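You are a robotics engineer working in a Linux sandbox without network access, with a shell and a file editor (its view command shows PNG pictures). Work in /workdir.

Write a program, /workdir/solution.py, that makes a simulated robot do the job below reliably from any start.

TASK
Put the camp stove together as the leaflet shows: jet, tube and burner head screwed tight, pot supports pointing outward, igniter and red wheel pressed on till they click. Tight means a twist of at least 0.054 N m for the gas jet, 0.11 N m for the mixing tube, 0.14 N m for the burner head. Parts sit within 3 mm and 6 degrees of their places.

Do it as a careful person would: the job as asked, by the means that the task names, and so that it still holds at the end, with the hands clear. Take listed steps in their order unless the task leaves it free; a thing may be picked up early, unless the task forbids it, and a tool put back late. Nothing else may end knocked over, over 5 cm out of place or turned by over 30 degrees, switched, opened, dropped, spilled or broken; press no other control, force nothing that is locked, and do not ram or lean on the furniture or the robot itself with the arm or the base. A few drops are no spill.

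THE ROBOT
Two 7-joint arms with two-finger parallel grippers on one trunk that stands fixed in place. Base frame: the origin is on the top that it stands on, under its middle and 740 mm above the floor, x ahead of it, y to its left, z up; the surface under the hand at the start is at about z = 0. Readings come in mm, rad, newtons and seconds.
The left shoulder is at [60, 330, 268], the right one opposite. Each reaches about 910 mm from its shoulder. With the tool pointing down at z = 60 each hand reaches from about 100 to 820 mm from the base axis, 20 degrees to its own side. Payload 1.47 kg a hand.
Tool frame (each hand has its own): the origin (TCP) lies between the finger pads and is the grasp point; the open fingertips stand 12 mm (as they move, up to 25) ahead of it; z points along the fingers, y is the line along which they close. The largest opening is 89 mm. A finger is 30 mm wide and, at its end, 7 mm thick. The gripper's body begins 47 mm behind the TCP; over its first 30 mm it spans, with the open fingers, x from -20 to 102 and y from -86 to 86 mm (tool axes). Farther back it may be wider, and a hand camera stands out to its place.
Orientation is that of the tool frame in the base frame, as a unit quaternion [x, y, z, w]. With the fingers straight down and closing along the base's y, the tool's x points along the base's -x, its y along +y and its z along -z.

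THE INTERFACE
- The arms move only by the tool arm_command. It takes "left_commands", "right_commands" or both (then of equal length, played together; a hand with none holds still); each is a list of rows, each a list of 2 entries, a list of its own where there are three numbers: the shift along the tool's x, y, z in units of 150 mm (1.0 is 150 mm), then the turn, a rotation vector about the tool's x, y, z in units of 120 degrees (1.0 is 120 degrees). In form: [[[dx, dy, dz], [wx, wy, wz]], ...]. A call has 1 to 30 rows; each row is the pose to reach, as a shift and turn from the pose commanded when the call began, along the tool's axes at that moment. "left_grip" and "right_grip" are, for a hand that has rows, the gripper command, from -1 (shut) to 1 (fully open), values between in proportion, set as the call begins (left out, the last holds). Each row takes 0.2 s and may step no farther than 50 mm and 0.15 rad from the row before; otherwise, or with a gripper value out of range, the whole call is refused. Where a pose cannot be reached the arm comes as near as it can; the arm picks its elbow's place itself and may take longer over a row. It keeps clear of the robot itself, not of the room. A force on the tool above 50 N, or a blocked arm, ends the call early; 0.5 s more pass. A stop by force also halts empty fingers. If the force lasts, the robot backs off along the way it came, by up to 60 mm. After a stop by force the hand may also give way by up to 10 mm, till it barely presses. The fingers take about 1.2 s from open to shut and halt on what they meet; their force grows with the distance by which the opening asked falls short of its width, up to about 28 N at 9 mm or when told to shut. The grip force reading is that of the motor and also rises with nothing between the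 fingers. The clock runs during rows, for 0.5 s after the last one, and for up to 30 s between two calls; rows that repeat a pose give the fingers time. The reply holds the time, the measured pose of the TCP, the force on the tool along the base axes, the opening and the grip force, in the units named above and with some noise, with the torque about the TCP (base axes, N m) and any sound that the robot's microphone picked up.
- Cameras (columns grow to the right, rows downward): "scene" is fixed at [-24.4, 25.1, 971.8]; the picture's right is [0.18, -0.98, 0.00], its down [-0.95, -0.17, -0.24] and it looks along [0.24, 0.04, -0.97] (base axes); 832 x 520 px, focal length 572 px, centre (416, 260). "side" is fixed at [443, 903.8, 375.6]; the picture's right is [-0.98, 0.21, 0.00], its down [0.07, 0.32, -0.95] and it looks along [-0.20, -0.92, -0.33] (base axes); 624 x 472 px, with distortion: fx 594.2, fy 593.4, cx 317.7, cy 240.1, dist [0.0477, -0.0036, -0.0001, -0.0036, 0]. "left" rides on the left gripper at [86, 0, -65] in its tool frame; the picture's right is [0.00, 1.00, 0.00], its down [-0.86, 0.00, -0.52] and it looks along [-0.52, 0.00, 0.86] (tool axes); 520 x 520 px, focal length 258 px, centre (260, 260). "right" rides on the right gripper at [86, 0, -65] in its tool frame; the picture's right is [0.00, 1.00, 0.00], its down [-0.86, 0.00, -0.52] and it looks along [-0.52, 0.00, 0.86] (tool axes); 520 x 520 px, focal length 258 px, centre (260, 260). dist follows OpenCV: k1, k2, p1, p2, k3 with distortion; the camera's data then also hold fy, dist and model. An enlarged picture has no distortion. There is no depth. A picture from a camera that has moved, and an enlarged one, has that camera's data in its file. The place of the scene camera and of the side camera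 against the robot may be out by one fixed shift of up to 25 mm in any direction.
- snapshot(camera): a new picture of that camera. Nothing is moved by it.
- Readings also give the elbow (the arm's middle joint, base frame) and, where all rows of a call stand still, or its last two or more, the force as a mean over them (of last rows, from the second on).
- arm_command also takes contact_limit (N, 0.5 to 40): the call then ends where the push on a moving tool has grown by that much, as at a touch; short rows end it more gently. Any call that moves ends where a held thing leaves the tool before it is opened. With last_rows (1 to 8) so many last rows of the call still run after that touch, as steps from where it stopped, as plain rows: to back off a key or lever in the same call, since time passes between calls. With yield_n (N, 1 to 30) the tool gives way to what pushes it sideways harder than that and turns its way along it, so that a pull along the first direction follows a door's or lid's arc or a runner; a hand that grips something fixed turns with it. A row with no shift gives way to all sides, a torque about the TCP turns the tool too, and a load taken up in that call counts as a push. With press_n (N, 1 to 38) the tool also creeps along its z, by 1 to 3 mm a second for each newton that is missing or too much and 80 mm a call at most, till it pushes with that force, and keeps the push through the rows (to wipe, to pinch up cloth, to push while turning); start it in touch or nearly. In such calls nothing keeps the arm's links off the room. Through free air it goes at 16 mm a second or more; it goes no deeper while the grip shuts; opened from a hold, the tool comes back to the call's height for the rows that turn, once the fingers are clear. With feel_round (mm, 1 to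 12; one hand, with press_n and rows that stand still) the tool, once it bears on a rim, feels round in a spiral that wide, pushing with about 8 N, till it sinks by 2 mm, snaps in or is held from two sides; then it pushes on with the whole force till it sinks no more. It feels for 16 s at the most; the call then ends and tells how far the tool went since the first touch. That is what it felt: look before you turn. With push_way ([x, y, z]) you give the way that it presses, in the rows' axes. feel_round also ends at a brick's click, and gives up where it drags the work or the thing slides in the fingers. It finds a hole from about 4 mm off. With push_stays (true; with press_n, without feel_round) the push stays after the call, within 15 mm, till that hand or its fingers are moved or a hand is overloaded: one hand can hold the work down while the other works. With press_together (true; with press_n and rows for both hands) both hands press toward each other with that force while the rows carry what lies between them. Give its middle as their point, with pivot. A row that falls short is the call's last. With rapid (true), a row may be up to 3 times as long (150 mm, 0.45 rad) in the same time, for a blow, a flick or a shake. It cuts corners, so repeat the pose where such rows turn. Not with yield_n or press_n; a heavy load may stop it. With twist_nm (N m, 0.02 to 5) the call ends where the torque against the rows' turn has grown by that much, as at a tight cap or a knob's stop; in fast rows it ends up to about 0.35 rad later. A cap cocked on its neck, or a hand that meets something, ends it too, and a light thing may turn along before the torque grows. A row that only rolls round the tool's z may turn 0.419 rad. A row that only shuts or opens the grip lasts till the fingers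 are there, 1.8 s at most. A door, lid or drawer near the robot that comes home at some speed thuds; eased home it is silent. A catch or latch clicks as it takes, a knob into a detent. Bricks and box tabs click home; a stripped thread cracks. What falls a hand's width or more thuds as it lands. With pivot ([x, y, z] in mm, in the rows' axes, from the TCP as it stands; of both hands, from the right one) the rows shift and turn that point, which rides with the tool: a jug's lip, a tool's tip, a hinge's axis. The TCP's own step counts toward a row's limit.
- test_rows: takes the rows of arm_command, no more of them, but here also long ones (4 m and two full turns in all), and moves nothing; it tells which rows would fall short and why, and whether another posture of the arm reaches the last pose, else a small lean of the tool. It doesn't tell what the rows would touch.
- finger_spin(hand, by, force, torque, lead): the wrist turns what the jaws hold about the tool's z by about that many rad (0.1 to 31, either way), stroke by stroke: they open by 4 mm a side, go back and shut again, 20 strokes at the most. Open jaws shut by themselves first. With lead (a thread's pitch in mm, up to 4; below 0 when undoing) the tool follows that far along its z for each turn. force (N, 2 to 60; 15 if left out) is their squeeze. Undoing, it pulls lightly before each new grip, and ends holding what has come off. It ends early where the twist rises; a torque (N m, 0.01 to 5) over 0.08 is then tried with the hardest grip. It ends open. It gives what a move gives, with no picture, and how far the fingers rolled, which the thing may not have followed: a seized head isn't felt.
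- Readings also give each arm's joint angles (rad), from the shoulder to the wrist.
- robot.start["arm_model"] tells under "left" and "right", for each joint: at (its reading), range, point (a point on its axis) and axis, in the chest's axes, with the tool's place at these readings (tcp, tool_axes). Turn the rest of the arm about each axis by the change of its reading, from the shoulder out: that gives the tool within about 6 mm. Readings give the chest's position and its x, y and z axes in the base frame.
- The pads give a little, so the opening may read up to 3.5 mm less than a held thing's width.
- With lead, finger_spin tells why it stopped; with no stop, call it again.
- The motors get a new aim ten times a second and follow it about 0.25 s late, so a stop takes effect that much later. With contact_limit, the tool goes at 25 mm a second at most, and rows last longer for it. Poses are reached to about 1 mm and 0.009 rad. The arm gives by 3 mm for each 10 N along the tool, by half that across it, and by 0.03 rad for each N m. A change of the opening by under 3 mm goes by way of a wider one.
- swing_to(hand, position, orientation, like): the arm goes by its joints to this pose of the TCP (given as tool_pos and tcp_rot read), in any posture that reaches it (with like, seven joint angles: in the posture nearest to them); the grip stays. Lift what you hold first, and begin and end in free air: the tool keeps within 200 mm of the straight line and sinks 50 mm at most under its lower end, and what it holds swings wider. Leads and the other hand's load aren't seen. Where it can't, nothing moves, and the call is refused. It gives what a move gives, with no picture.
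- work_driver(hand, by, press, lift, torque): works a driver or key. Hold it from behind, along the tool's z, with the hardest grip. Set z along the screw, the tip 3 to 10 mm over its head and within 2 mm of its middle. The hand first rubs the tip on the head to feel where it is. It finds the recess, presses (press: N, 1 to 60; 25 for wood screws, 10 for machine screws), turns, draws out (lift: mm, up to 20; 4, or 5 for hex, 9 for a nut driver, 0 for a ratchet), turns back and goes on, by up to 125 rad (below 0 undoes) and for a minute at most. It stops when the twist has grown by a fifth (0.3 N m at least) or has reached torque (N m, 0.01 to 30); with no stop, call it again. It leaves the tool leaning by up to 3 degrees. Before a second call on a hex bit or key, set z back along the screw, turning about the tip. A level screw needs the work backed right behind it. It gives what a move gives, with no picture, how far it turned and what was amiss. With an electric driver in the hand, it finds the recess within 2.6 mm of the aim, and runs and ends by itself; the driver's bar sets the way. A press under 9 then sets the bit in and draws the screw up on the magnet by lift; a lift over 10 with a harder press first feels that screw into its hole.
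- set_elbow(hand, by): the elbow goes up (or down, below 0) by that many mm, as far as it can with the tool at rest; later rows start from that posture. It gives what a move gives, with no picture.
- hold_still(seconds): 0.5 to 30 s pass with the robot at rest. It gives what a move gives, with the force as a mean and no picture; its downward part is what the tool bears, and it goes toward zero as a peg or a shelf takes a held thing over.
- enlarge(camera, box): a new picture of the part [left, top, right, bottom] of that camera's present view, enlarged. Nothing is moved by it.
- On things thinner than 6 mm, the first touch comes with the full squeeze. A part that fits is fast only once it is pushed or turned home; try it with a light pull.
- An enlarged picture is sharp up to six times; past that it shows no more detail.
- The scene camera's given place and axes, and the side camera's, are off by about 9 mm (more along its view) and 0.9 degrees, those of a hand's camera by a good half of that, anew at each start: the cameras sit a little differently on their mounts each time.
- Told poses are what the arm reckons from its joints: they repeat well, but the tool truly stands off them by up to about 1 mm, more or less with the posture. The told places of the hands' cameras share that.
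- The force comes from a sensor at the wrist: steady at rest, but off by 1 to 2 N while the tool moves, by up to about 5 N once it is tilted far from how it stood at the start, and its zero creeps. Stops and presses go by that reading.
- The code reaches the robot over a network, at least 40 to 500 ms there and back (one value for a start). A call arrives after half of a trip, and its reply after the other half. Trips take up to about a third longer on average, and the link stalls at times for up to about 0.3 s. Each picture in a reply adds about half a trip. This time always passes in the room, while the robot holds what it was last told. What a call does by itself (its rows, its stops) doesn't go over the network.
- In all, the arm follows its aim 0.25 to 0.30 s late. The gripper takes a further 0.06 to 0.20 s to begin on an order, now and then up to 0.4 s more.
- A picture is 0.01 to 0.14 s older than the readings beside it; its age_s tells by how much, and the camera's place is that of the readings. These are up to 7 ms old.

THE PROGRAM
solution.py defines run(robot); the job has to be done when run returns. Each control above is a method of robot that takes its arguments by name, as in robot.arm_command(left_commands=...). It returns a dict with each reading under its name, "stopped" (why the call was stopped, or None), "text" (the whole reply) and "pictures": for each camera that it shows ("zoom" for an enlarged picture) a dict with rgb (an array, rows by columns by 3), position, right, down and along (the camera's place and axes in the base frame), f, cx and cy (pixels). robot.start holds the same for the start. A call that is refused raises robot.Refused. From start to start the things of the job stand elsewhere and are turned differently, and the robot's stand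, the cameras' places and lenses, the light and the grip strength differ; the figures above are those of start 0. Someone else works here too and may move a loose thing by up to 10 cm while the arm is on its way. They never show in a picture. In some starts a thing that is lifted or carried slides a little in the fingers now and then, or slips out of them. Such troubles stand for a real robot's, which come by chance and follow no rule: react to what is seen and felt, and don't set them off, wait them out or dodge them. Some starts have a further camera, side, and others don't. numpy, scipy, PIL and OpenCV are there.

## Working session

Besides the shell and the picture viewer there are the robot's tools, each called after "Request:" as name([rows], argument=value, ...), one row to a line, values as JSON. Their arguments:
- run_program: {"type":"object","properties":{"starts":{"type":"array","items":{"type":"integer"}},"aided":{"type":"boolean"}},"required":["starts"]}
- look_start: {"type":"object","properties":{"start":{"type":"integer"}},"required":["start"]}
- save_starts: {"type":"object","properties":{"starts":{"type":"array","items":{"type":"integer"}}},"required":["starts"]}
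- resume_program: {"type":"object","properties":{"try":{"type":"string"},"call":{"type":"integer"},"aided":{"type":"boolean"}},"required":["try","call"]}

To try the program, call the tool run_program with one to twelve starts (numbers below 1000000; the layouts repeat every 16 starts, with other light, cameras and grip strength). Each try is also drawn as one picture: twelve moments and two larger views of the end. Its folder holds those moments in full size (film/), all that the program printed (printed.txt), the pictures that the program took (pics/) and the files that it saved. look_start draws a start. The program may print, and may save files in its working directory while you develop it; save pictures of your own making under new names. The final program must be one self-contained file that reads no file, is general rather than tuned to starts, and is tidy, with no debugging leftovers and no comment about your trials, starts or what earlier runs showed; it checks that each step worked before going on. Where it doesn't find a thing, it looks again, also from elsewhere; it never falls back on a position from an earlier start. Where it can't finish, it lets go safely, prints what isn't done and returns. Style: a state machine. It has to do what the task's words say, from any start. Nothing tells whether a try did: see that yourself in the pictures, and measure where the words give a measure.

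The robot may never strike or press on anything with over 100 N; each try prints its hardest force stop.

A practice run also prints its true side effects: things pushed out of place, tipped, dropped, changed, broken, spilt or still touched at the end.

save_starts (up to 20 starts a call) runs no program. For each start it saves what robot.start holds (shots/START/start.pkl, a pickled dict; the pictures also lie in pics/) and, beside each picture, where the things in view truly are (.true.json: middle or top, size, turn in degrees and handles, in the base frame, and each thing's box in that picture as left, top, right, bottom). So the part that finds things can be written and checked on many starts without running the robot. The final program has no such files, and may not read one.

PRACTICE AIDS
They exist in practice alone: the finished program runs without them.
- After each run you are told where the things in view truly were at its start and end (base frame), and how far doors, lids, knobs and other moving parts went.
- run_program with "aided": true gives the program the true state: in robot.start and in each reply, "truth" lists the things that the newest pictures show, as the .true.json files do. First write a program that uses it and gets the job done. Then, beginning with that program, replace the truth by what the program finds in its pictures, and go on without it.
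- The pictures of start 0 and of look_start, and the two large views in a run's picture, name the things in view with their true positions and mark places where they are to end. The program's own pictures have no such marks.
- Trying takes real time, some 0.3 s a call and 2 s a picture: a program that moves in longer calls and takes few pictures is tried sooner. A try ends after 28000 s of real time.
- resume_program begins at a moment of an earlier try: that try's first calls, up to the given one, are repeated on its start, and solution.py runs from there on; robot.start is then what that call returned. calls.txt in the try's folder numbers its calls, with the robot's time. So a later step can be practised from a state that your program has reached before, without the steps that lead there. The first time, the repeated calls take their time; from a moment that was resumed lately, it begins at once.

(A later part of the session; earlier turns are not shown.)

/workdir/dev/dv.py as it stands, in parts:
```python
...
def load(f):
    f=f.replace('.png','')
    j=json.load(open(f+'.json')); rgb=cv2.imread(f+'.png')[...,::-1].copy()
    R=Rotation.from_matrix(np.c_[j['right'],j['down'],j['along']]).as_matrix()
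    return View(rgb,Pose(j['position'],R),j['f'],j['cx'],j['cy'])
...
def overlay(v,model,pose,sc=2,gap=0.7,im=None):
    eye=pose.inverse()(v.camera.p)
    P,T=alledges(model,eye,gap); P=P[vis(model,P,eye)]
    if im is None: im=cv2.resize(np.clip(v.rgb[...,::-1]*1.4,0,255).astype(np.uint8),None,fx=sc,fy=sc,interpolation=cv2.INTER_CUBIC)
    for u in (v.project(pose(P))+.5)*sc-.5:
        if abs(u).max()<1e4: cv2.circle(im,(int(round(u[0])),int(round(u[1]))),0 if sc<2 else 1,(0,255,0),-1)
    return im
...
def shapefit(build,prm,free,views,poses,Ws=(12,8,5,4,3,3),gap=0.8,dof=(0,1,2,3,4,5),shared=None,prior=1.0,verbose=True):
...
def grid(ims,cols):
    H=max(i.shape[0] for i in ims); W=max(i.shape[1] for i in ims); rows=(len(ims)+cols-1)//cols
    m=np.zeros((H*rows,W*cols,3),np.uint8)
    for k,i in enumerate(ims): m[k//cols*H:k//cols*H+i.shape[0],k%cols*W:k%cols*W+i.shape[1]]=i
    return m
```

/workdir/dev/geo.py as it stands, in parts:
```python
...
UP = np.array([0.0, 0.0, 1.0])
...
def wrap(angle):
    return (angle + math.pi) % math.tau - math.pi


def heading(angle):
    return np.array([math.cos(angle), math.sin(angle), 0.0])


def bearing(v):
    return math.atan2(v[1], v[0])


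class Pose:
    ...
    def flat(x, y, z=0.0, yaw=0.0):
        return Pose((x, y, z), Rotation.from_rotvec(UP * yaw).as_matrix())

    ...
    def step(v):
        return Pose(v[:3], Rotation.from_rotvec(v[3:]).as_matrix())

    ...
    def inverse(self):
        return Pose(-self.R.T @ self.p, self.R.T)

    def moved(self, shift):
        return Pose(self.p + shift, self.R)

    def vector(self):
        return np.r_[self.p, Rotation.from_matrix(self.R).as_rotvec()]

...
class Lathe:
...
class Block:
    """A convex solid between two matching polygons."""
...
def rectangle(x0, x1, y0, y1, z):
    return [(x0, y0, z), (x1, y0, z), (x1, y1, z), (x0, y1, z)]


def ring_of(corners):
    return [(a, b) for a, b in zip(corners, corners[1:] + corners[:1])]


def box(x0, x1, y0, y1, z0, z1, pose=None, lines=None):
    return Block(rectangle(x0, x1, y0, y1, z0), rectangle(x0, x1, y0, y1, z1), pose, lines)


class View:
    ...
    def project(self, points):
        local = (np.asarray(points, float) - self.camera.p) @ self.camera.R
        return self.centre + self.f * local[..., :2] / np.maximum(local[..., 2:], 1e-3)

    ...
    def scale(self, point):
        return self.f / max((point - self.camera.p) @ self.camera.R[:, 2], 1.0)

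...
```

View /tmp/a.png

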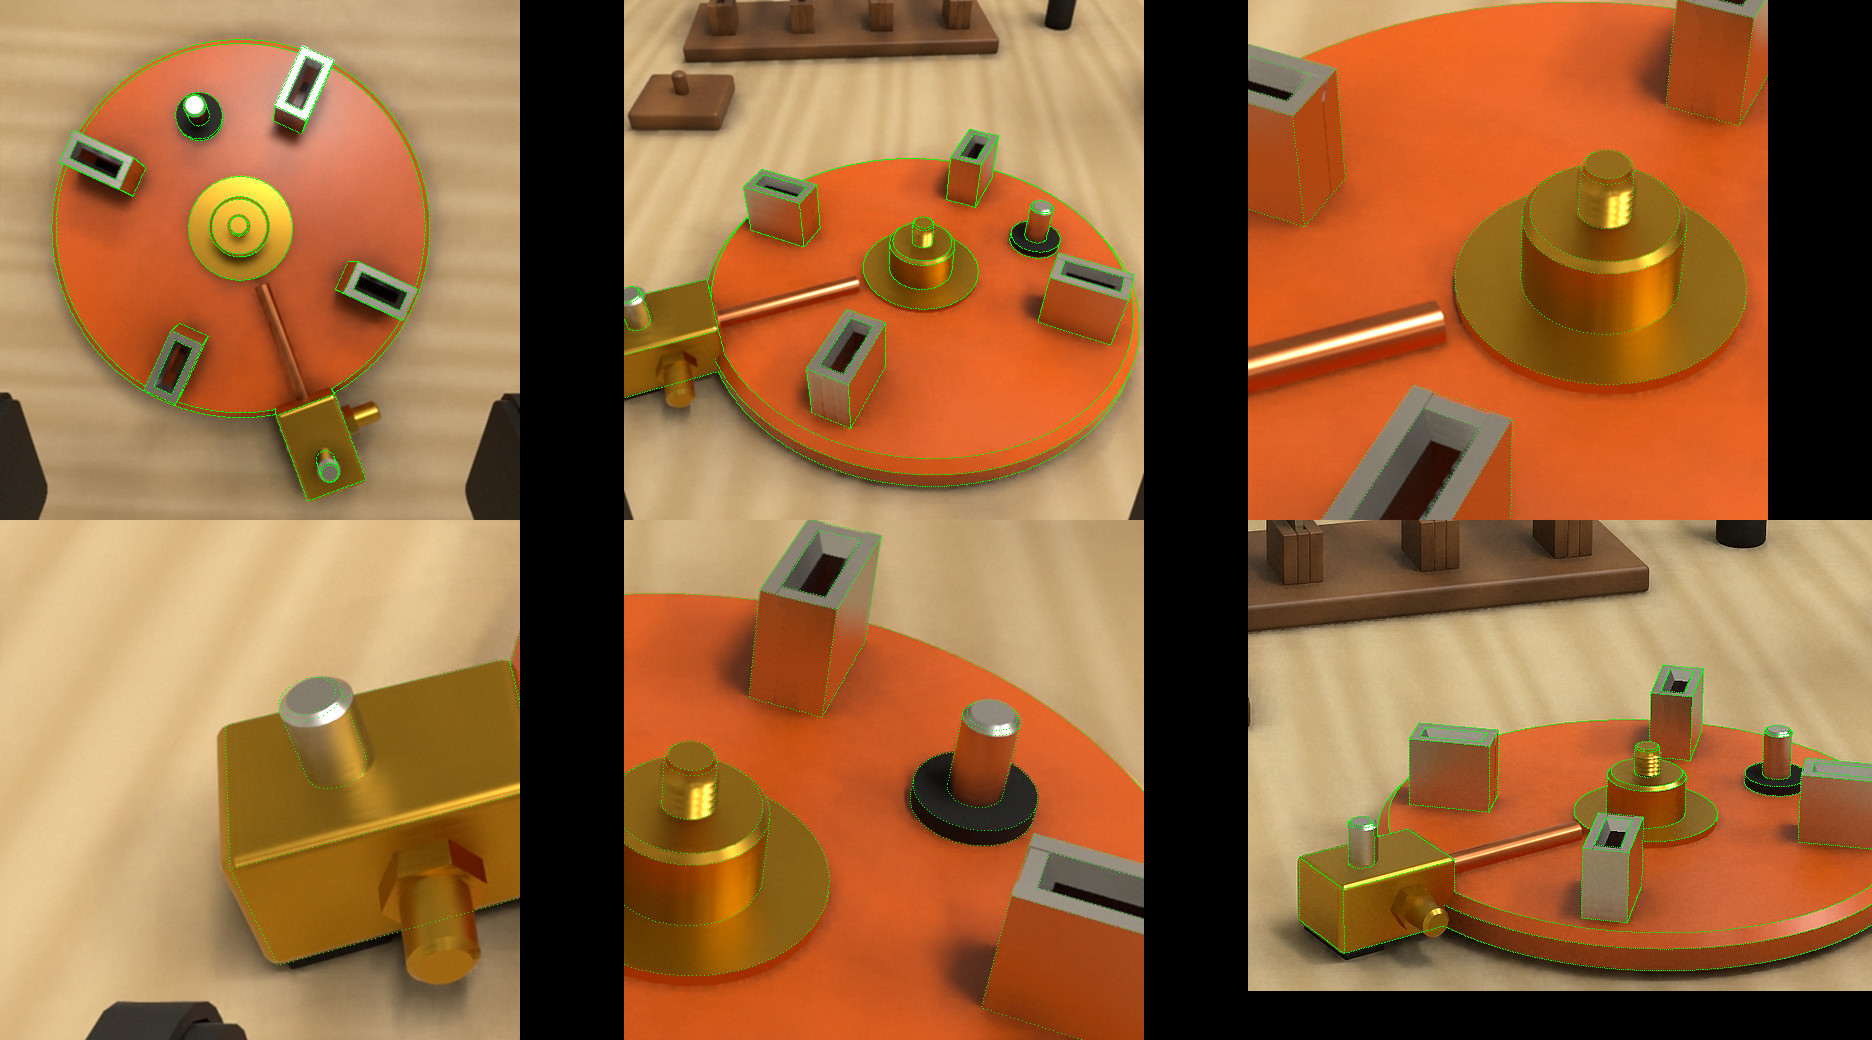

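```bash
cd /workdir; export OMP_NUM_THREADS=1 OPENBLAS_NUM_THREADS=1; cat > dev/fitbase3.py <<'E'
from fitbase import *
import fitbase
V=[load('runs/002_start0/pics/017_zoom')]+[load('runs/003_start0/pics/%03d_zoom'%k) for k in(14,17,19,20,21,10)]
def P(p,r): return Pose.step(np.r_[p,np.radians(r)])
poses=[P([226.66,96.8,6.13],[-0.17,0.34,20.12]),P([225.76,102.87,3.44],[-0.27,-0.32,20.35]),P([225.77,103.13,2.47],[-0.36,-0.33,20.4]),P([215.95,110.63,-12.52],[0.2,-0.47,20.21])]
sh=[0,1,2,2,2,2,3]
prm.update({k:v+.001 for k,v in dict(z0=2.6,z1=9,Rt=72,zt=12,fr=20,fz=14,br=11,bz=26,bc=1,sr=3.5,sz=34,sc=.6,s0=43.5,s1=66.5,sw=6.1,sh=32,i0=2.5,iw=2.6,ix=-46,ir=9,iz=15,pr=4,pz=29,vx=93,vz=33,v0=70.5,v1=105.5,vw=12,vh=21,vr=4,pc=1,vc=1,vb=2.5).items()})
def build(q):
    g=type('o',(),q); m=fitbase.build(q)
    m[2]=Lathe([(g.ir,g.zt),(g.ir,g.iz),(g.pr,g.iz),(g.pr,g.pz-g.pc),(g.pr-g.pc,g.pz),(0,g.pz)],at=(g.ix,0))
    m[3]=Lathe([(g.vr,g.vh),(g.vr,g.vz-g.vc),(g.vr-g.vc,g.vz),(0,g.vz)],at=(g.vx,0))
    m[4]=box(g.v0,g.v1,-g.vw,g.vw,g.vb,g.vh)
    return m
free=[k for k in prm if k not in('R','zt')]
prm,poses=shapefit(build,prm,free,V,poses,Ws=(4,3,3),shared=sh)
for q in poses: print(q.p,np.degrees(q.vector()[3:]))
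E
python3 dev/fitbase3.py
cat > dev/fitparts.py <<'E'
from dv import *
def P(p,r): return Pose.step(np.r_[p,np.radians(r)])
corr=Pose.flat(223.4,98.7,0,math.radians(20))@P([215.95,110.63,-12.52],[0.2,-0.47,20.21]).inverse()
def side(k):
    v=load('runs/003_start0/pics/%03d_zoom'%k); v.camera=corr@v.camera; return v
def hexagon(r,z): return [(r*math.cos(k*math.pi/3),r*math.sin(k*math.pi/3),z) for k in range(6)]
G=lambda q:type('o',(),q)
parts=dict(
 jet=(1,(187,388,4),dict(r=8.08,h=13,r1=4.5,r2=2,H=16),lambda g:[Block(hexagon(g.r,0),hexagon(g.r,g.h)),Block(hexagon(g.r1,g.h),hexagon(g.r2,g.H))],(383,291),16),
 tube=(2,(250,377,0),dict(r=14,h=44,c=1.2,n=9.7,H=57,c2=1,b=6.7),lambda g:[Lathe([(0,0),(g.r,0),(g.r,g.h-g.c),(g.r-g.c,g.h),(g.n,g.h),(g.n,g.H-g.c2),(g.n-g.c2,g.H),(g.b,g.H),(g.b,1)],smooth=(8,))],(390,189),57),
 collar=(3,(398,201,0),dict(r=19.5,H=17,c=.8,b=15,b2=16.3,c2=1.3),lambda g:[Lathe([(g.b,0),(g.r,0),(g.r,g.H-g.c),(g.r-g.c,g.H),(g.b2,g.H),(g.b,g.H-g.c2),(g.b,0)],smooth=(6,))],(353,275),17),
 guard=(4,(486,376,0),dict(r=29,H=13,h=5,b=10.5,t=1.3,ti=1.3,hi=5.5,r0=14),lambda g:[Lathe([(g.b,0),(g.r0,0),(g.r,g.h),(g.r,g.H),(g.r-g.t,g.H),(g.r-g.t,g.hi),(g.b,g.ti),(g.b,0)],smooth=(7,))],(345,309),13),
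 head=(5,(429,125,0),dict(n=13.5,h0=14,r=19.7,h1=24,H=31,r1=15,z1=27.5,r2=8,z2=30),lambda g:[Lathe([(0,0),(g.n,0),(g.n,g.h0),(g.r,g.h0),(g.r,g.h1),(g.r1,g.z1),(g.r2,g.z2),(0,g.H)],smooth=(5,6))],(344,262),24),
 igniter=(6,(118,-155,0),dict(r=9,h=38,c=2,n=2.8,h2=56,p=.8,H=61),lambda g:[Lathe([(0,0),(g.r,0),(g.r,g.h-g.c),(g.r-g.c,g.h),(g.n,g.h),(g.n,g.h2),(g.p,g.h2),(g.p,g.H),(0,g.H)])],(351,184),61),
 wheel=(7,(253,267,0),dict(r=14.7,h=16.5,r1=13,H=18),lambda g:[Lathe([(0,0),(g.r,0),(g.r,g.h),(g.r1,g.H),(0,g.H)])],(369,269),18))
ims=[]
for n,(k,(x,y,yaw),prm,bd,uv,zz) in parts.items():
    prm={a:b+.001 for a,b in prm.items()}
    v=side(k); p=Pose.flat(x,y,0,math.radians(yaw)); Q=p((0,0,zz)); d=(np.array(uv)-v.project(Q))/v.scale(Q); p=p.moved(v.camera.R[:,:2]@d)
    build=lambda q:bd(G(q))
    prm,ps=shapefit(build,prm,[],[v],[p],Ws=(8,5),dof=(0,2) if n!='jet' else (0,2,5),gap=.5,verbose=False)
    print(n,d)
    prm,ps=shapefit(build,prm,list(prm),[v],ps,Ws=(6,5,4,3,3),dof=(0,2) if n!='jet' else (0,2,5),gap=.5)
    im=overlay(v,build(prm),ps[0],2,.4); c=(v.project(ps[0]((0,0,zz/2)))*2).astype(int)
    ims.append(cv2.getRectSubPix(im,(600 if n!='guard' else 760,520),tuple(map(float,c))))
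cv2.imwrite('/tmp/a.png',grid(ims,3))
E
python3 dev/fitparts.py
```

```text
med 0.20049126884741159 {'z0': 2.56, 'z1': 8.82, 'Rt': 72.09, 'fr': 20.03, 'fz': 13.95, 'br': 10.97, 'bz': 25.99, 'bc': 1.04, 'sr': 3.11, 'sz': 34.01, 'sc': 0.16, 's0': 43.55, 's1': 66.61, 'sw': 6.1, 'sh': 32.02, 'i0': 2.56, 'iw': 2.63, 'ix': -46.12, 'ir': 8.94, 'iz': 14.92, 'pr': 4.0, 'pz': 29.03, 'vx': 92.2, 'vz': 33.02, 'v0': 70.47, 'v1': 105.52, 'vw': 11.66, 'vh': 21.07, 'vr': 4.02, 'pc': 0.99, 'vc': 1.08, 'vb': 2.65}
[226.65  96.8    6.1 ] [-0.19  0.38 20.12]
[225.75 102.86   3.44] [-0.27 -0.31 20.35]
[225.77 103.15   2.49] [-0.35 -0.33 20.4 ]
[215.86 110.31 -12.65] [ 0.19 -0.48 20.22]
jet [-0.78  0.66]
med 0.3778741554208754 {'r': 8.1, 'h': 12.62, 'r1': 4.44, 'r2': 1.69, 'H': 16.91}
tube [-0.24  0.79]
med 0.07295439881265856 {'r': 14.51, 'h': 44.71, 'c': 1.02, 'n': 10.02, 'H': 56.74, 'c2': 1.03, 'b': 6.93}
collar [0.22 0.45]
med 0.10848702810723695 {'r': 19.03, 'H': 16.96, 'c': 0.02, 'b': 15.19, 'b2': 16.17, 'c2': 1.05}
guard [-1.91  1.1 ]
med 0.09920540420976223 {'r': 29.04, 'H': 12.52, 'h': 4.36, 'b': 9.86, 't': 1.55, 'ti': 0.89, 'hi': 6.23, 'r0': 14.0}
head [-0.28 -1.64]
med 0.1478357845403519 {'n': 13.64, 'h0': 15.83, 'r': 20.03, 'h1': 24.62, 'H': 31.0, 'r1': 15.32, 'z1': 29.23, 'r2': 8.0, 'z2': 30.0}
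igniter [ 2.12 -5.79]
med 0.1147097294957795 {'r': 9.01, 'h': 39.07, 'c': 2.3, 'n': 2.92, 'h2': 56.94, 'p': 0.67, 'H': 63.91}
wheel [-0.05 -0.28]
med 0.3738045147921726 {'r': 14.87, 'h': 15.4, 'r1': 13.05, 'H': 17.45}
```

View /tmp/a.png

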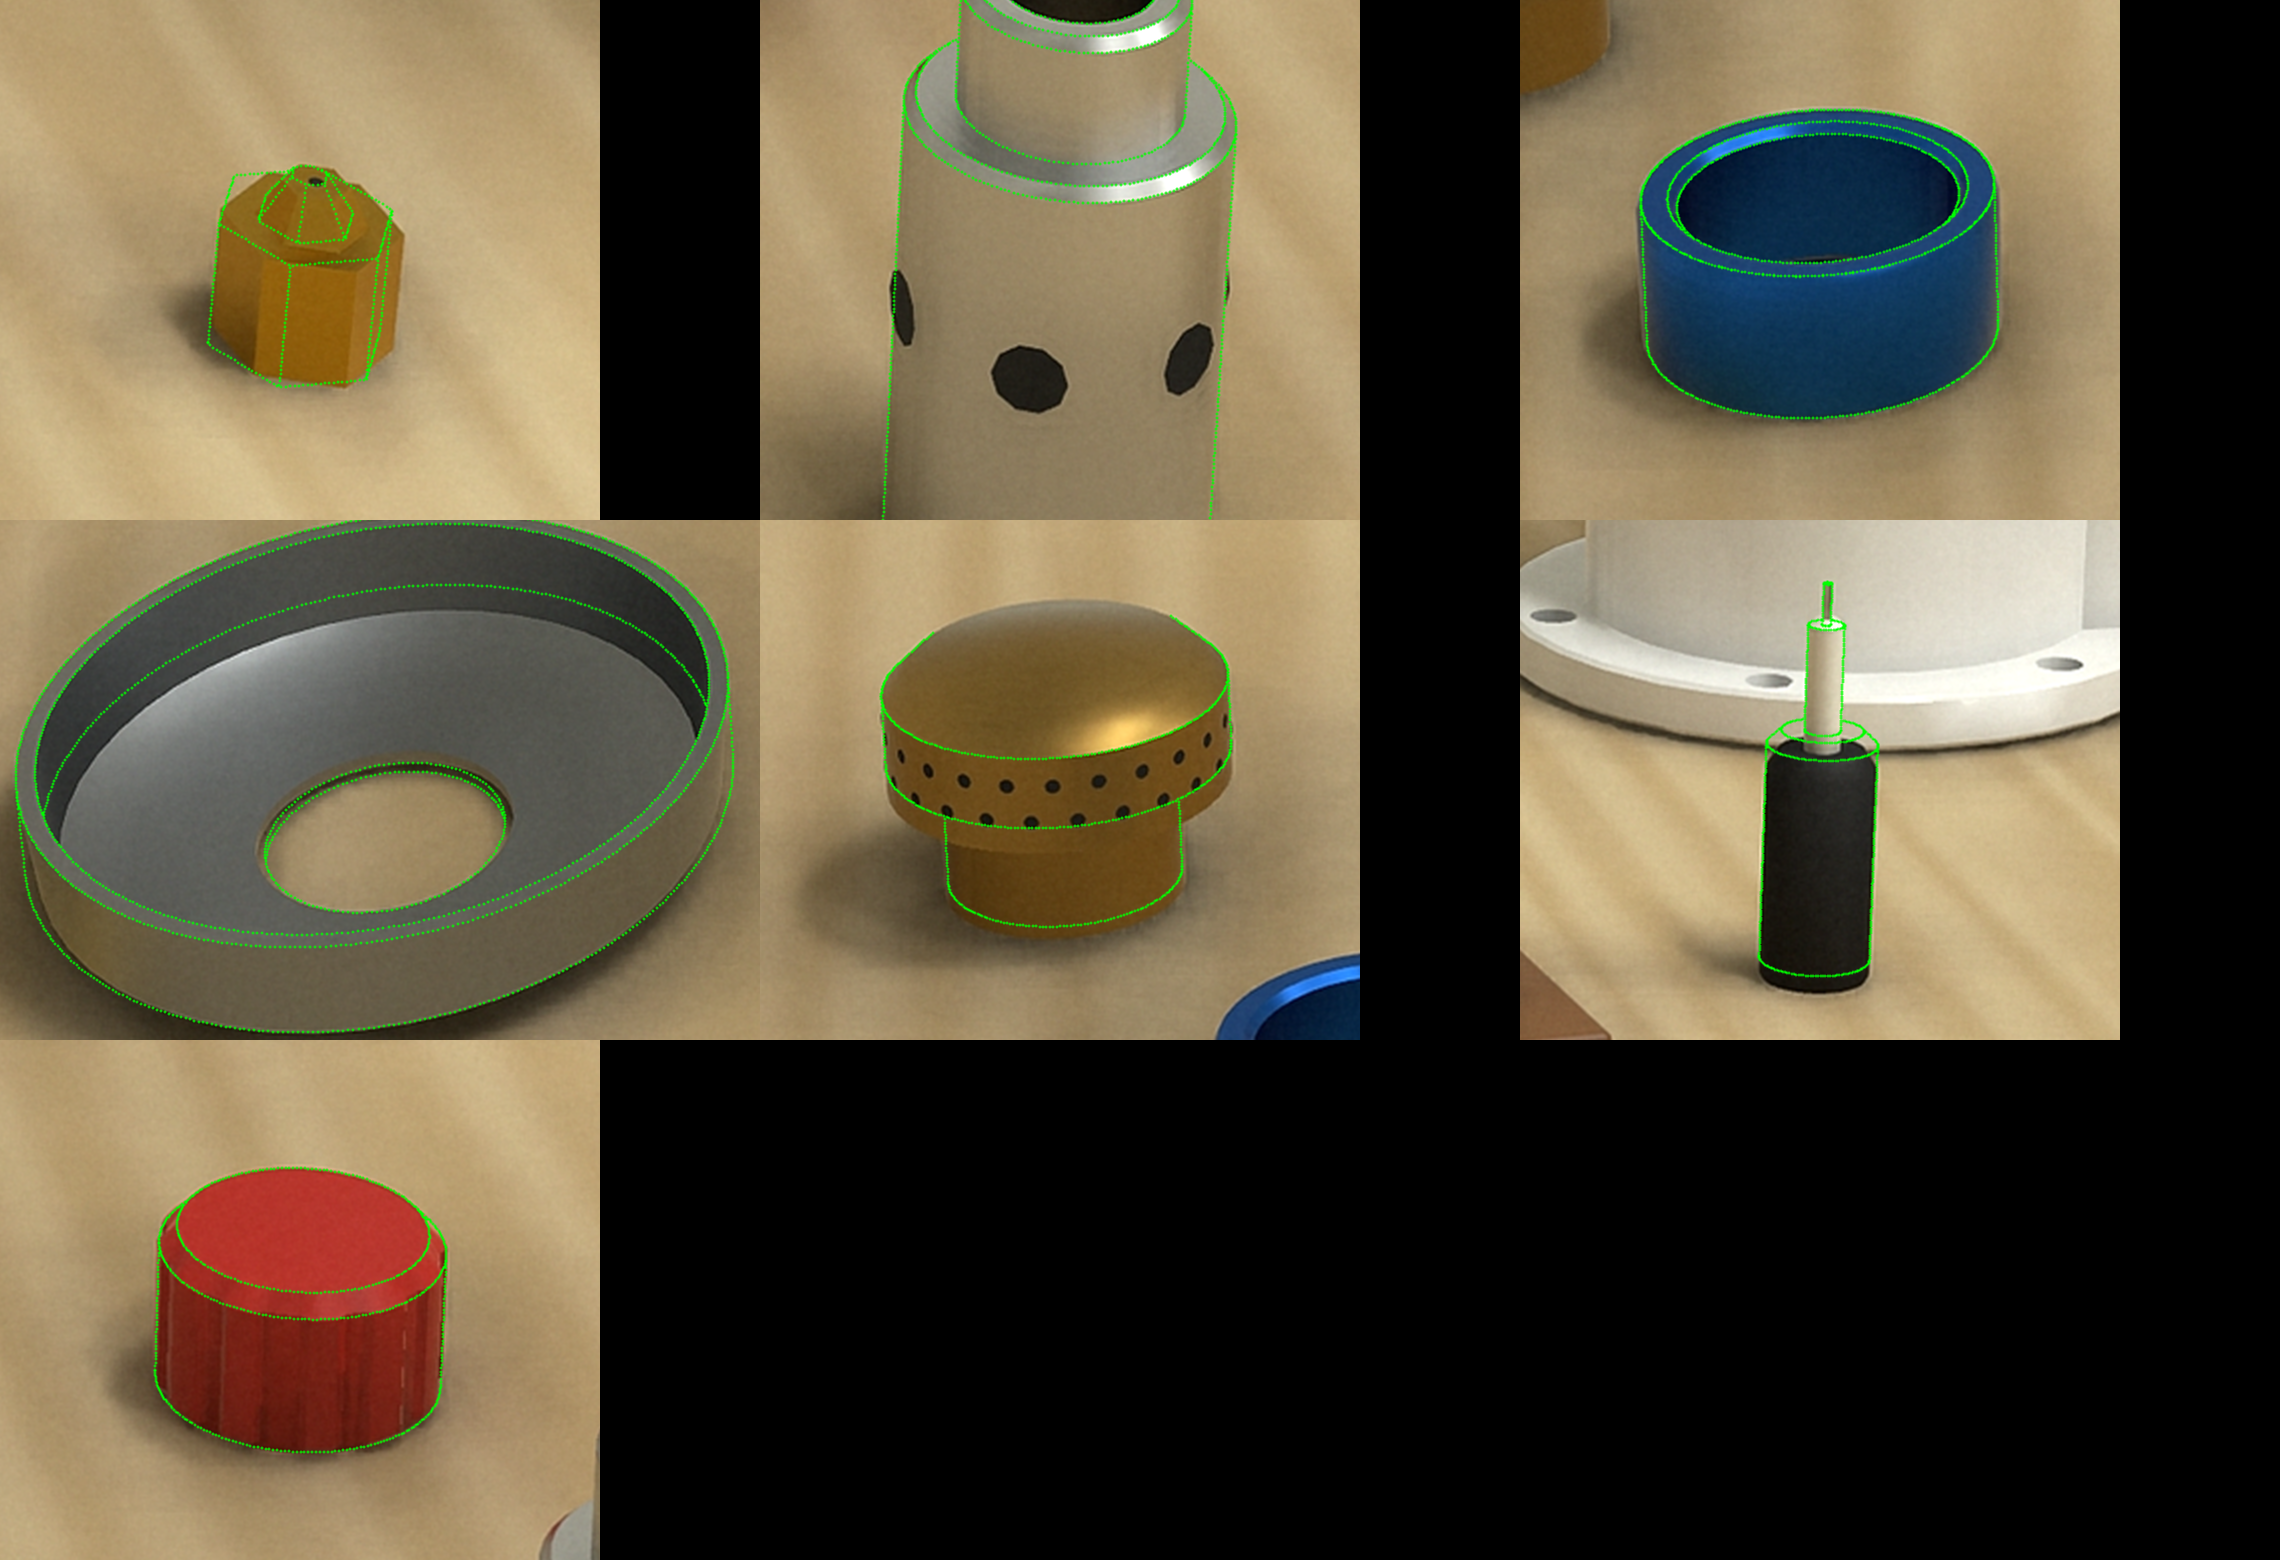

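```bash
cd /workdir; python3 - <<'E'
import pickle,numpy as np,cv2
ims=[]
for s in (6,13,2,14):
    d=pickle.load(open(f'shots/{s}/start.pkl','rb'))['pictures']
    ims.append(np.hstack([cv2.resize(d[c]['rgb'],(int(d[c]['rgb'].shape[1]*340/d[c]['rgb'].shape[0]),340),interpolation=cv2.INTER_AREA) for c in('side','left','right')]))
    print(s,d['side']['position'])
W=min(i.shape[1] for i in ims)
cv2.imwrite('/tmp/a.png',np.vstack([i[:,:W] for i in ims])[...,::-1])
E
```

```text
6 [-682.9  271.7  454.8]
13 [  405.  -1150.1   360.1]
2 [440.7 767.2 326.8]
14 [553.1 722.  342.1]
```

View /tmp/a.png

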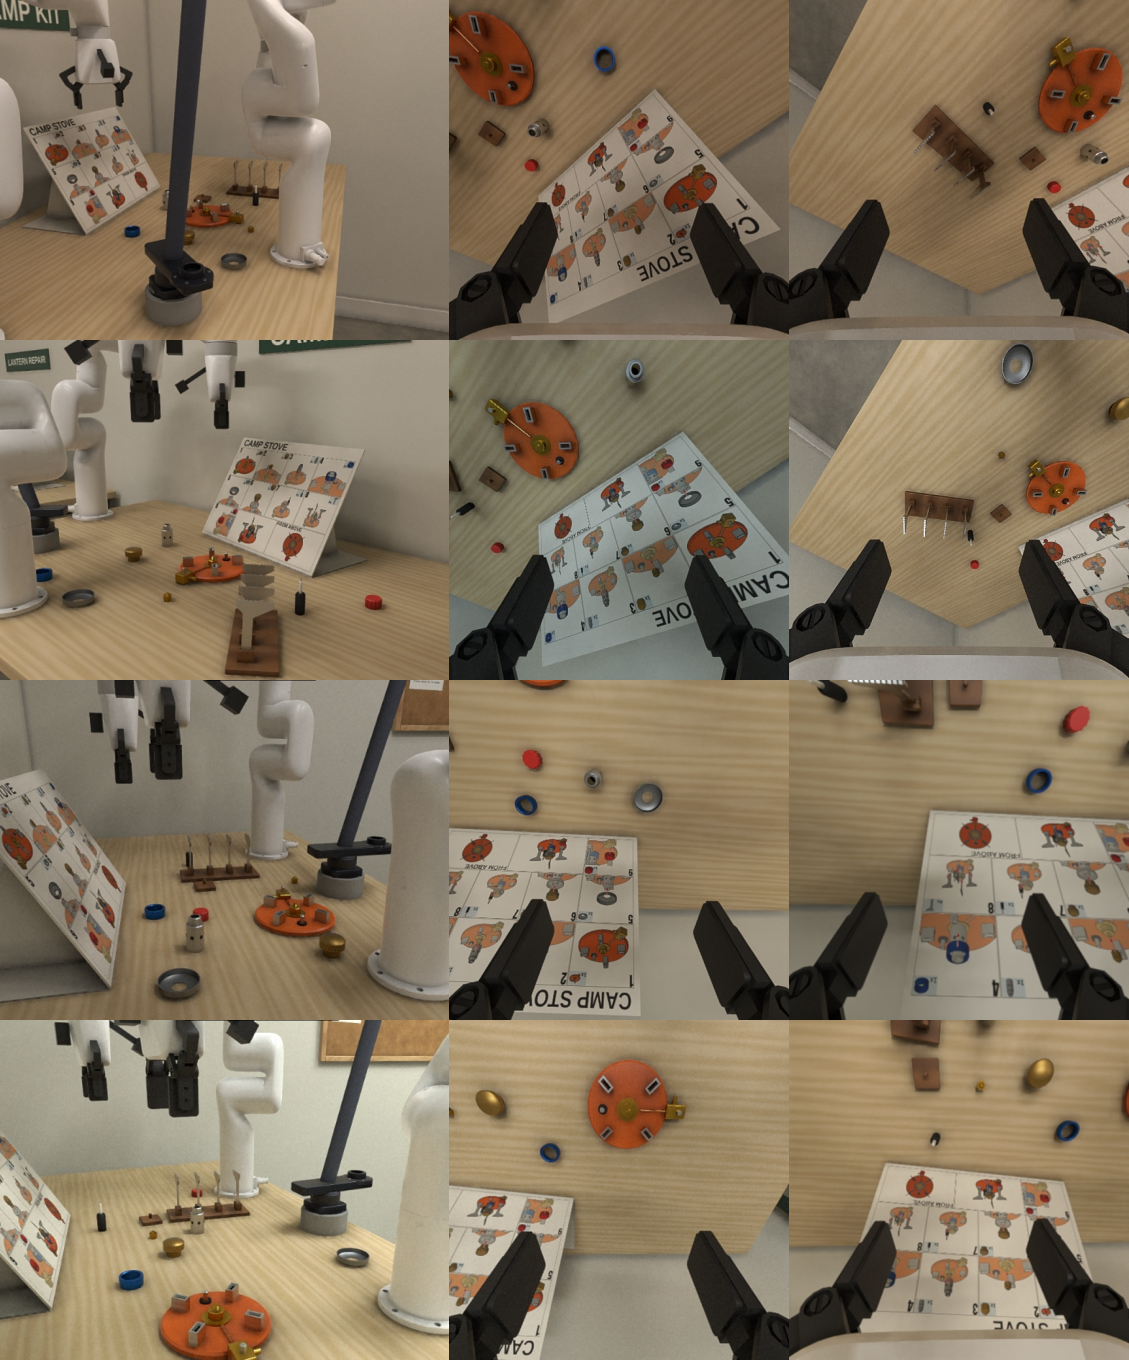

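```bash
cd /workdir; cat > dev/x0.py <<'E'
import pickle
np.set_printoptions(precision=2,suppress=True,linewidth=200)
SH={'left':np.array([60,330.,0]),'right':np.array([60,-330.,0])}
def downward(p,yaw):
    x=heading(yaw); return Pose(p,np.c_[x,np.cross(-UP,x),-UP])
def tip(w): return math.sqrt(55**2-(w/2-9)**2)-29.9
class X:
    def __init__(s,robot):
        s.r=robot; s.last=robot.start; s.log=[]
        s.aim={h:s.pose(h) for h in SH}
    def pose(s,h): return Pose(s.last[h+'_tool_pos'],Rotation.from_quat(s.last[h+'_tcp_rot']).as_matrix())
    def say(s,h,tag=''):
        L=s.last; d=(s.aim[h].inverse()@s.pose(h)).vector()
        extra=[l for l in L['text'].split('\n') if not l.startswith(('left','right','clock','chest'))]
        print(tag,h[0],'t',L['clock'],s.pose(h).p,'yaw %.0f'%math.degrees(s.pose(h).yaw),'err',s.pose(h).p-s.aim[h].p,np.degrees(d[3:]),'F',L[h+'_contact_force'],'T',L[h+'_wrist_torque'],'w',L[h+'_gripper_width'],L[h+'_gripper_force'],'q',L[h+'_joint angles'] if 'q' in tag else '',extra)
    def rows(s,h,path,tag='',grip=None,resync=False,**kw):
        while path:
            now,path=path[:30],path[30:]
            rows=[]
            for P in now:
                v=(s.aim[h].inverse()@P).vector(); rows.append([(v[:3]/150).tolist(),(v[3:]/math.radians(120)).tolist()])
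            if grip is not None: kw[h+'_grip']=grip
            s.last=s.r.arm_command(**{h+'_commands':rows},**kw); s.aim[h]=now[-1]
            if s.last['stopped']: break
        if tag is not None: s.say(h,tag)
        if s.last['stopped'] or resync: s.aim[h]=s.pose(h)
    def line(s,h,G,step=30,tag='',**kw):
        A=s.aim[h]; v=(A.inverse()@G).vector(); n=max(1,math.ceil(max(np.linalg.norm(v[:3])/step,np.linalg.norm(v[3:])/.13)))
        s.rows(h,[A@Pose.step(v*k/n) for k in range(1,n+1)],tag,**kw)
    def polar(s,h,P):
        d=P.p-SH[h]; az=bearing(d); return np.array([math.hypot(d[0],d[1]),az,P.p[2],wrap(P.yaw-az)])
    def go(s,h,p,yaw,tag='q',**kw):
        a=s.polar(h,s.aim[h]); b=s.polar(h,downward(p,yaw)); d=b-a
        n=max(1,math.ceil(max(np.linalg.norm([d[0],d[1]*max(a[0],b[0]),d[2]])/38,abs(d[1]+d[3])/.13)))
        path=[]
        for k in range(1,n+1):
            r,az,z,rho=a+d*k/n; path.append(downward(SH[h]+heading(az)*r+UP*z,az+rho))
        s.rows(h,path,tag,**kw)
    def gor(s,h,p,rho,**kw):
        s.go(h,p,bearing(np.array(p)-SH[h])+math.radians(rho),**kw)
    def grip(s,h,w,tag='grip'):
        s.rows(h,[s.aim[h]],tag,grip=float(np.clip(w/88.9*2-1,-1,1)))
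    def look(s,h,P,size,label=None):
        T=s.pose(h); a=math.atan2(.5177,.8556)
        C=T@Pose((86,0,-65),np.array([[0,-math.cos(a),-math.sin(a)],[1,0,0],[0,-math.sin(a),math.cos(a)]]))
        l=C.inverse()(P); u=260+257.7*l[:2]/l[2]; hw=int(np.clip(257.7*size/2/l[2],44,260)); u=np.clip(u,hw,520-hw).astype(int).tolist()
        r=s.r.enlarge(camera=h,box=[u[0]-hw,u[1]-hw,u[0]+hw,u[1]+hw])
        s.log.append(dict(h=h,label=label,pic=r['pictures']['zoom'],read={k:v for k,v in s.last.items() if k not in('pictures',)},keys=list(r),truth=r.get('truth')))
        return r
    def save(s): pickle.dump(s.log,open('log.pkl','wb'))
def truth(robot):
    T={}
    for t in robot.start['truth']:
        L=T.setdefault(t['name'],[])
        if t['centre'] not in [x['centre'] for x in L]: L.append(t)
    return T
def stove(T):
    t=T['stove base'][0]; a=math.radians(t['yaw']-90); c=np.array(t['centre'])-15.3*heading(a); return Pose.flat(c[0],c[1],0,a)
E
cat dev/geo.py dev/x0.py > solution.py; cat >> solution.py <<'E'
def run(robot):
    x=X(robot); T=truth(robot); S=stove(T)
    x.gor('right',[330,-400,300],-120)
    for h in ('left','right'):
        sg=1 if h=='left' else -1
        x.gor(h,S((0,0,200)),-sg*140)
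        for k in range(3):
            x.last=robot.hold_still(seconds=0.5); x.say(h,'hold')
        x.look(h,S((10,0,15)),220,'high')
        for rho in (-140,-70,0,70,140):
            x.gor(h,S((0,0,90)),sg*rho); x.look(h,S((10,0,15)),210,'roll')
        for d in ((.3,0,0),(.3,0,0),(.3,0,0),(-.3,0,0),(0,.5,0),(0,0,-.5),(0,0,-.5)):
            x.line(h,x.aim[h].moved(d),tag='small')
        for d,rho in (((0,0,60),90),((60,0,90),90),((0,60,90),0),((0,0,200),0),((-40,-40,130),-90)):
            x.gor(h,S.p+d,sg*rho); x.look(h,S((10,0,15)),210,'off')
        x.gor(h,S((0,0,200)),-sg*90)
        x.gor(h,[330,sg*400,300],-sg*90)
    x.save(); print(x.log[0]['keys'])
E
```

```text
(no output)
```

Request:
run_program(starts=[0], aided=true)

```text
start 0: the program ran to its end; ended at 100 s after 71 calls; force stops 0; side effects: none; picture: runs/004_start0/film.png
truly, at the start (base frame, mm): stove base middle [238.0, 104.0, 17.0], turned 110.0 degrees; air collar middle [398.0, 201.0, 9.0], turned 167.0 degrees; wind guard middle [486.0, 376.0, 7.0], turned 162.0 degrees; pot support middle [191.0, -145.0, 56.0], turned -85.0 degrees; pot support middle [238.0, -141.0, 56.0], turned -85.0 degrees; pot support middle [286.0, -137.0, 56.0], turned -85.0 degrees; pot support middle [334.0, -133.0, 56.0], turned -85.0 degrees; gas jet middle [187.0, 388.0, 8.0], turned 4.0 degrees; mixing tube middle [250.0, 377.0, 29.0], turned 30.0 degrees; burner head middle [429.0, 125.0, 16.0], turned 153.0 degrees; igniter middle [118.0, -155.0, 31.0], turned -125.0 degrees; valve wheel middle [253.0, 267.0, 9.0], turned -25.0 degrees; leaflet middle [603.0, 104.0, 133.0], turned -85.0 degrees; peg block middle [340.0, -38.0, 11.0], turned -90.0 degrees; slotted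 rest middle [262.0, -138.0, 14.0], turned -85.0 degrees
truly, at the end (base frame, mm): stove base middle [238.0, 104.0, 17.0], turned 110.0 degrees; air collar middle [398.0, 201.0, 9.0], turned 167.0 degrees; wind guard middle [486.0, 376.0, 7.0], turned 162.0 degrees; pot support middle [191.0, -145.0, 56.0], turned -85.0 degrees; pot support middle [238.0, -141.0, 56.0], turned -85.0 degrees; pot support middle [286.0, -137.0, 56.0], turned -85.0 degrees; pot support middle [334.0, -133.0, 56.0], turned -85.0 degrees; gas jet middle [187.0, 388.0, 8.0], turned 4.0 degrees; mixing tube middle [250.0, 377.0, 29.0], turned 30.0 degrees; burner head middle [429.0, 125.0, 16.0], turned 153.0 degrees; igniter middle [118.0, -155.0, 31.0], turned -125.0 degrees; valve wheel middle [253.0, 267.0, 9.0], turned -25.0 degrees; slotted rest middle [262.0, -138.0, 14.0], turned -85.0 degrees
22, 0.229, -0.723, 2.262, 0.234, 0.717, 2.278] []
small r t 77.6 [223.7  98.9  90.2] yaw -71 err [-0.22  0.13  0.2 ] [ 0.03 -0.16  0.15] F [0.2, 0.2, 0.4] T [-0.02, 0.01, -0.01] w 88.7 0.1 q  []
small r t 78.4 [224.5  99.2  90.1] yaw -71 err [0.28 0.43 0.1 ] [ 0.03 -0.16  0.15] F [0.3, 0.0, 0.2] T [-0.01, 0.03, -0.01] w 88.7 0.1 q  []
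small r t 79.3 [224.5  99.2  90.1] yaw -71 err [-0.02  0.43  0.1 ] [ 0.03 -0.16  0.15] F [0.3, -0.1, 0.0] T [0.01, 0.03, -0.01] w 88.7 0.1 q  []
small r t 80.1 [224.5  99.2  90.1] yaw -71 err [0.28 0.43 0.1 ] [ 0.03 -0.16  0.15] F [0.4, 0.0, 0.1] T [0.0, 0.05, -0.02] w 88.7 0.1 q  []
small r t 81.0 [224.5  99.2  90.1] yaw -71 err [ 0.28 -0.07  0.1 ] [ 0.03 -0.16  0.15] F [0.3, 0.2, 0.0] T [-0.02, 0.04, -0.01] w 88.7 0.0 q  []
small r t 81.8 [224.5  99.2  90.1] yaw -71 err [ 0.28 -0.07  0.6 ] [ 0.03 -0.16  0.15] F [0.3, 0.1, 0.1] T [-0.01, 0.04, -0.01] w 88.7 0.0 q  []
small r t 82.7 [224.7  99.1  89. ] yaw -71 err [ 0.48 -0.17  0.  ] [ 0.03 -0.16  0.15] F [0.2, 0.3, -0.2] T [-0.03, 0.02, -0.01] w 88.7 0.0 q  []
q r t 84.7 [224.3  98.4  60.3] yaw -21 err [ 0.68 -0.37  0.3 ] [-0.02 -0.11 -0.15] F [-0.1, 0.2, 0.1] T [-0.01, -0.01, -0.02] w 88.7 0.0 q [1.77, 0.283, -0.564, 2.276, 0.255, 0.641, 1.379] []
q r t 85.9 [284.4  98.5  89.9] yaw -28 err [ 0.78 -0.27 -0.1 ] [ 0.08 -0.14  0.22] F [0.2, 0.2, -0.1] T [-0.02, 0.01, -0.01] w 88.7 0.1 q [1.681, 0.293, -0.609, 2.162, 0.25, 0.749, 1.393] []
q r t 89.5 [224.5 158.4  90.1] yaw 72 err [ 0.88 -0.37  0.1 ] [-0.35 -0.11 -0.12] F [0.2, 0.1, -0.3] T [-0.02, 0.01, -0.01] w 88.7 0.1 q [1.508, 0.346, -0.276, 2.033, 0.124, 0.78, -0.089] []
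q r t 91.1 [224.1  97.9 199.5] yaw 69 err [ 0.48 -0.87 -0.5 ] [-0.13  0.19  0.21] F [-0.1, 0.1, 0.0] T [-0.02, -0.03, -0.02] w 88.7 0.0 q [1.497, -0.009, -0.291, 2.136, -0.005, 1.011, 0.005] []
q r t 94.5 [183.3  58.7 129.9] yaw 162 err [-0.32 -0.07 -0.1 ] [ 0.08 -0.24  0.08] F [-0.1, -0.1, -0.2] T [0.02, -0.03, -0.02] w 88.7 0.0 q [1.496, -0.063, -0.229, 2.416, -0.024, 0.789, -1.548] []
q r t 95.9 [223.5  98.6 199.7] yaw 159 err [-0.12 -0.17 -0.3 ] [-0.13 -0.09 -0.15] F [0.0, 0.1, -0.6] T [0.0, -0.01, -0.01] w 88.7 0.0 q [1.45, -0.007, -0.243, 2.133, -0.005, 1.014, -1.571] []
q r t 100.3 [ 329.3 -400.5  300.1] yaw 75 err [-0.7 -0.5  0.1] [-0.14  0.18  0.01] F [0.1, 0.1, -0.4] T [-0.01, 0.01, -0.02] w 88.7 0.1 q [0.569, -0.871, -0.553, 2.41, -0.412, 1.525, -1.105] []
['stopped', 'text', '2.41 times; it has an f, cx and cy of its own', 'truth', 'pictures']
```

```bash
cd /workdir; export OMP_NUM_THREADS=1 OPENBLAS_NUM_THREADS=1; ls runs/004_start0; head -22 runs/004_start0/printed.txt | sed 's/ F .* q / q /'
cat > dev/models.py <<'E'
from geo import *
def stove_model():
    m=[Lathe([(0,2.5),(74.87,2.5),(74.87,8.8),(71.95,12),(0,12)]),
       Lathe([(20,12),(20,14),(10.95,14),(10.95,25),(9.95,26),(3.5,26),(3.5,33.3),(2.95,34),(0,34)],smooth=(0,5,6)),
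       Lathe([(8.95,12),(8.95,15),(4,15),(4,28),(3,29),(0,29)],at=(-46,0)),
       Lathe([(4,21),(4,32),(3,33),(0,33)],at=(92,0)),
       box(70.4,105.4,-11.7,11.7,2.6,21)]
    for k in range(4):
        p=Pose.flat(0,0,0,math.pi/4+k*math.pi/2)
        m.append(box(43.5,66.5,-6.1,6.1,12,32,p))
        m.append(box(45,65,-1,1,12,13,p,lines=ring_of(rectangle(46,64,-3.5,3.5,32))))
    return m
E
cat > dev/cal1.py <<'E'
from dv import *
from models import *
def mk(p):
    R=Rotation.from_matrix(np.c_[p['right'],p['down'],p['along']]).as_matrix()
    return View(p['rgb'],Pose(p['position'],R),p['f'],p['cx'],p['cy'])
if __name__=='__main__':
  L=pickle.load(open('runs/004_start0/log.pkl','rb')); m=stove_model(); out=[]
  for e in L:
    v=mk(e['pic']); h=e['h']; T=Pose(e['read'][h+'_tool_pos'],Rotation.from_quat(e['read'][h+'_tcp_rot']).as_matrix())
    _,ps=shapefit(lambda q:m,{},[],[v],[Pose.flat(223.6,98.8,0,math.radians(20))],Ws=(20,14,10,7,5,3,3),gap=1.5,verbose=False)
    M=T.inverse()@v.camera
    print(h,e['label'],ps[0].p,np.degrees(ps[0].vector()[3:]),'mount',M.p,np.degrees(M.vector()[3:]))
    out.append((h,e['label'],v.camera,v.camera.inverse()@ps[0],T))
  pickle.dump(out,open('/tmp/cal.pkl','wb'))
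E
python3 dev/cal1.py
```

```text
calls.txt
film
film.png
log.pkl
pics
printed.txt
solution.py
q r t 9.9 [ 329.6 -399.8  300.2] yaw -135 err [-0.4  0.2  0.2] [-0.04  0.11  0.08] q [-0.077, -0.702, -0.127, 2.429, -0.084, 1.414, 2.189] []
q l t 11.9 [223.2  99.4 199.9] yaw 165 err [-0.42  0.63 -0.1 ] [-0.27 -0.31  0.23] q [0.908, -0.644, 0.047, 2.688, 0.024, 1.096, -2.47] []
hold l t 13.0 [223.7  99.2 199.8] yaw 165 err [ 0.08  0.43 -0.2 ] [-0.24 -0.08  0.22] q  []
hold l t 14.1 [223.7  99.2 199.8] yaw 165 err [ 0.08  0.43 -0.2 ] [-0.24 -0.08  0.22] q  []
hold l t 15.2 [223.7  99.2 199.8] yaw 165 err [ 0.08  0.43 -0.2 ] [-0.24 -0.08  0.22] q  []
q l t 16.7 [223.5  98.6  90.3] yaw 165 err [-0.12 -0.17  0.3 ] [0.   0.   0.22] q [0.915, -0.4, 0.047, 2.875, 0.03, 0.667, -2.468] []
q l t 19.5 [224.   98.8  89.8] yaw -124 err [ 0.38  0.03 -0.2 ] [-0.05  0.1  -0.25] q [0.714, -0.407, 0.271, 2.871, 0.175, 0.674, -1.347] []
q l t 22.3 [224.   99.   89.6] yaw -55 err [ 0.38  0.23 -0.4 ] [-0.2   0.11 -0.1 ] q [0.513, -0.44, 0.497, 2.868, 0.33, 0.693, -0.241] []
q l t 25.1 [224.4  98.9  90.2] yaw 15 err [0.78 0.13 0.2 ] [ 0.    0.   -0.12] q [0.278, -0.513, 0.759, 2.85, 0.518, 0.749, 0.841] []
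q l t 27.9 [223.7  99.2  90.3] yaw 85 err [0.08 0.43 0.3 ] [0.01 0.16 0.07] q [0.061, -0.646, 0.995, 2.827, 0.731, 0.853, 1.902] []
small l t 28.9 [223.7  99.1  90.2] yaw 85 err [-0.22  0.33  0.2 ] [0.08 0.08 0.23] q  []
small l t 29.8 [223.7  99.1  90.3] yaw 85 err [-0.52  0.33  0.3 ] [0.08 0.08 0.23] q  []
small l t 30.6 [224.7  98.3  90.3] yaw 85 err [ 0.18 -0.47  0.3 ] [0.08 0.08 0.23] q  []
small l t 31.5 [224.7  98.4  90.3] yaw 85 err [ 0.48 -0.37  0.3 ] [0.08 0.08 0.23] q  []
small l t 32.3 [224.6  99.4  90.1] yaw 85 err [0.38 0.13 0.1 ] [0.08 0.08 0.23] q  []
small l t 33.2 [224.6  99.4  89.3] yaw 85 err [ 0.38  0.13 -0.2 ] [0.08 0.08 0.23] q  []
small l t 34.0 [224.6  99.5  89.4] yaw 85 err [0.38 0.23 0.4 ] [0.08 0.08 0.23] q  []
q l t 36.0 [223.5  99.2  59.6] yaw 35 err [-0.12  0.43 -0.4 ] [0.07 0.14 0.37] q [0.161, -0.415, 0.922, 2.871, 0.586, 0.614, 1.15] []
q l t 37.2 [283.8  99.3  90.1] yaw 44 err [0.18 0.53 0.1 ] [ 0.09 -0.21 -0.01] q [-0.031, -0.37, 0.883, 2.73, 0.45, 0.705, 1.234] []
q l t 40.6 [223.5 158.9  90.2] yaw -47 err [-0.12  0.13  0.2 ] [0.26 0.02 0.22] q [0.461, -0.667, 0.447, 3.009, 0.379, 0.785, -0.265] []
q l t 42.2 [223.7  98.4 199.9] yaw -55 err [ 0.08 -0.37 -0.1 ] [-0.1   0.05  0.05] q [0.487, -0.698, 0.419, 2.676, 0.295, 1.138, -0.267] []
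q l t 45.8 [183.6  58.9 129.8] yaw -156 err [-0.02  0.13 -0.2 ] [ 0.16 -0.2   0.27] q [0.929, -0.466, 0.227, 2.779, 0.134, 0.819, -1.679] []
left high [222.38  97.36   6.65] [-0.02  0.25 20.03] mount [ 85.55  -0.31 -64.93] [-24.45 -24.43  87.53]
left roll [223.1  97.5   6.6] [ 0.07  0.41 20.04] mount [ 85.77  -0.1  -64.7 ] [-24.43 -24.36  87.57]
left roll [224.35  96.25   6.74] [-0.49  0.08 19.97] mount [ 86.43  -0.35 -64.65] [-24.47 -24.43  87.65]
left roll [226.42  97.14   6.95] [-0.35 -0.37 20.  ] mount [ 87.04  -0.22 -64.94] [-24.38 -24.43  87.55]
left roll [225.79  99.03   6.89] [ 0.32 -0.52 19.95] mount [ 86.25   0.94 -65.6 ] [-24.27 -24.29  87.61]
left roll [224.12  99.6    6.65] [ 0.51 -0.05 20.02] mount [ 85.94   0.65 -64.86] [-24.42 -24.42  87.56]
left off [225.37  98.93   6.83] [ 0.38 -0.42 19.99] mount [ 86.3    1.25 -65.09] [-24.49 -24.32  87.48]
left off [225.4   99.87   6.63] [ 0.44 -0.4  19.99] mount [ 86.27   1.08 -65.32] [-24.34 -24.26  87.55]
left off [226.14  97.58   6.89] [-0.11 -0.37 19.96] mount [ 86.95  -0.26 -64.48] [-24.37 -24.53  87.49]
left off [226.74  96.74   7.02] [-0.14 -0.22 20.02] mount [ 86.93   0.01 -64.82] [-24.49 -24.45  87.58]
left off [223.47  96.22   6.26] [-0.31  0.32 20.  ] mount [ 86.01  -0.51 -64.5 ] [-24.34 -24.39  87.43]
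right high [220.37 101.79   0.82] [ 0.35 -0.26 20.58] mount [ 86.53  -0.   -64.09] [-24.46 -24.42  87.49]
right roll [219.81 100.92   0.64] [ 0.29 -0.18 20.58] mount [ 87.22  -0.42 -64.09] [-24.38 -24.38  87.51]
right roll [224.91 102.15   0.51] [-0.04 -0.33 20.58] mount [ 86.35  -0.63 -64.2 ] [-24.44 -24.35  87.53]
right roll [227.69  97.94   0.61] [-0.27 -0.13 20.6 ] mount [ 85.98  -0.43 -64.2 ] [-24.43 -24.39  87.48]
right roll [224.7   93.79   0.76] [-0.13  0.25 20.57] mount [ 85.89   0.15 -64.37] [-24.38 -24.33  87.42]
right roll [219.86  95.3    0.77] [ 0.17  0.24 20.58] mount [ 86.25   0.24 -64.24] [-24.43 -24.42  87.44]
right off [223.14  93.57   0.69] [-0.09  0.29 20.58] mount [ 85.6    0.51 -64.17] [-24.32 -24.45  87.49]
right off [222.46  93.28   0.96] [-0.04  0.31 20.61] mount [ 85.96   0.11 -64.71] [-24.29 -24.38  87.59]
right off [228.16  97.81   1.  ] [-0.34 -0.12 20.6 ] mount [ 86.15  -0.05 -64.36] [-24.3  -24.43  87.61]
right off [228.    97.03   0.77] [-0.44 -0.08 20.58] mount [ 86.22  -0.56 -64.42] [-24.45 -24.43  87.48]
right off [223.12 102.95   1.16] [ 0.12 -0.35 20.62] mount [ 86.57  -0.33 -64.57] [-24.4  -24.36  87.63]
```

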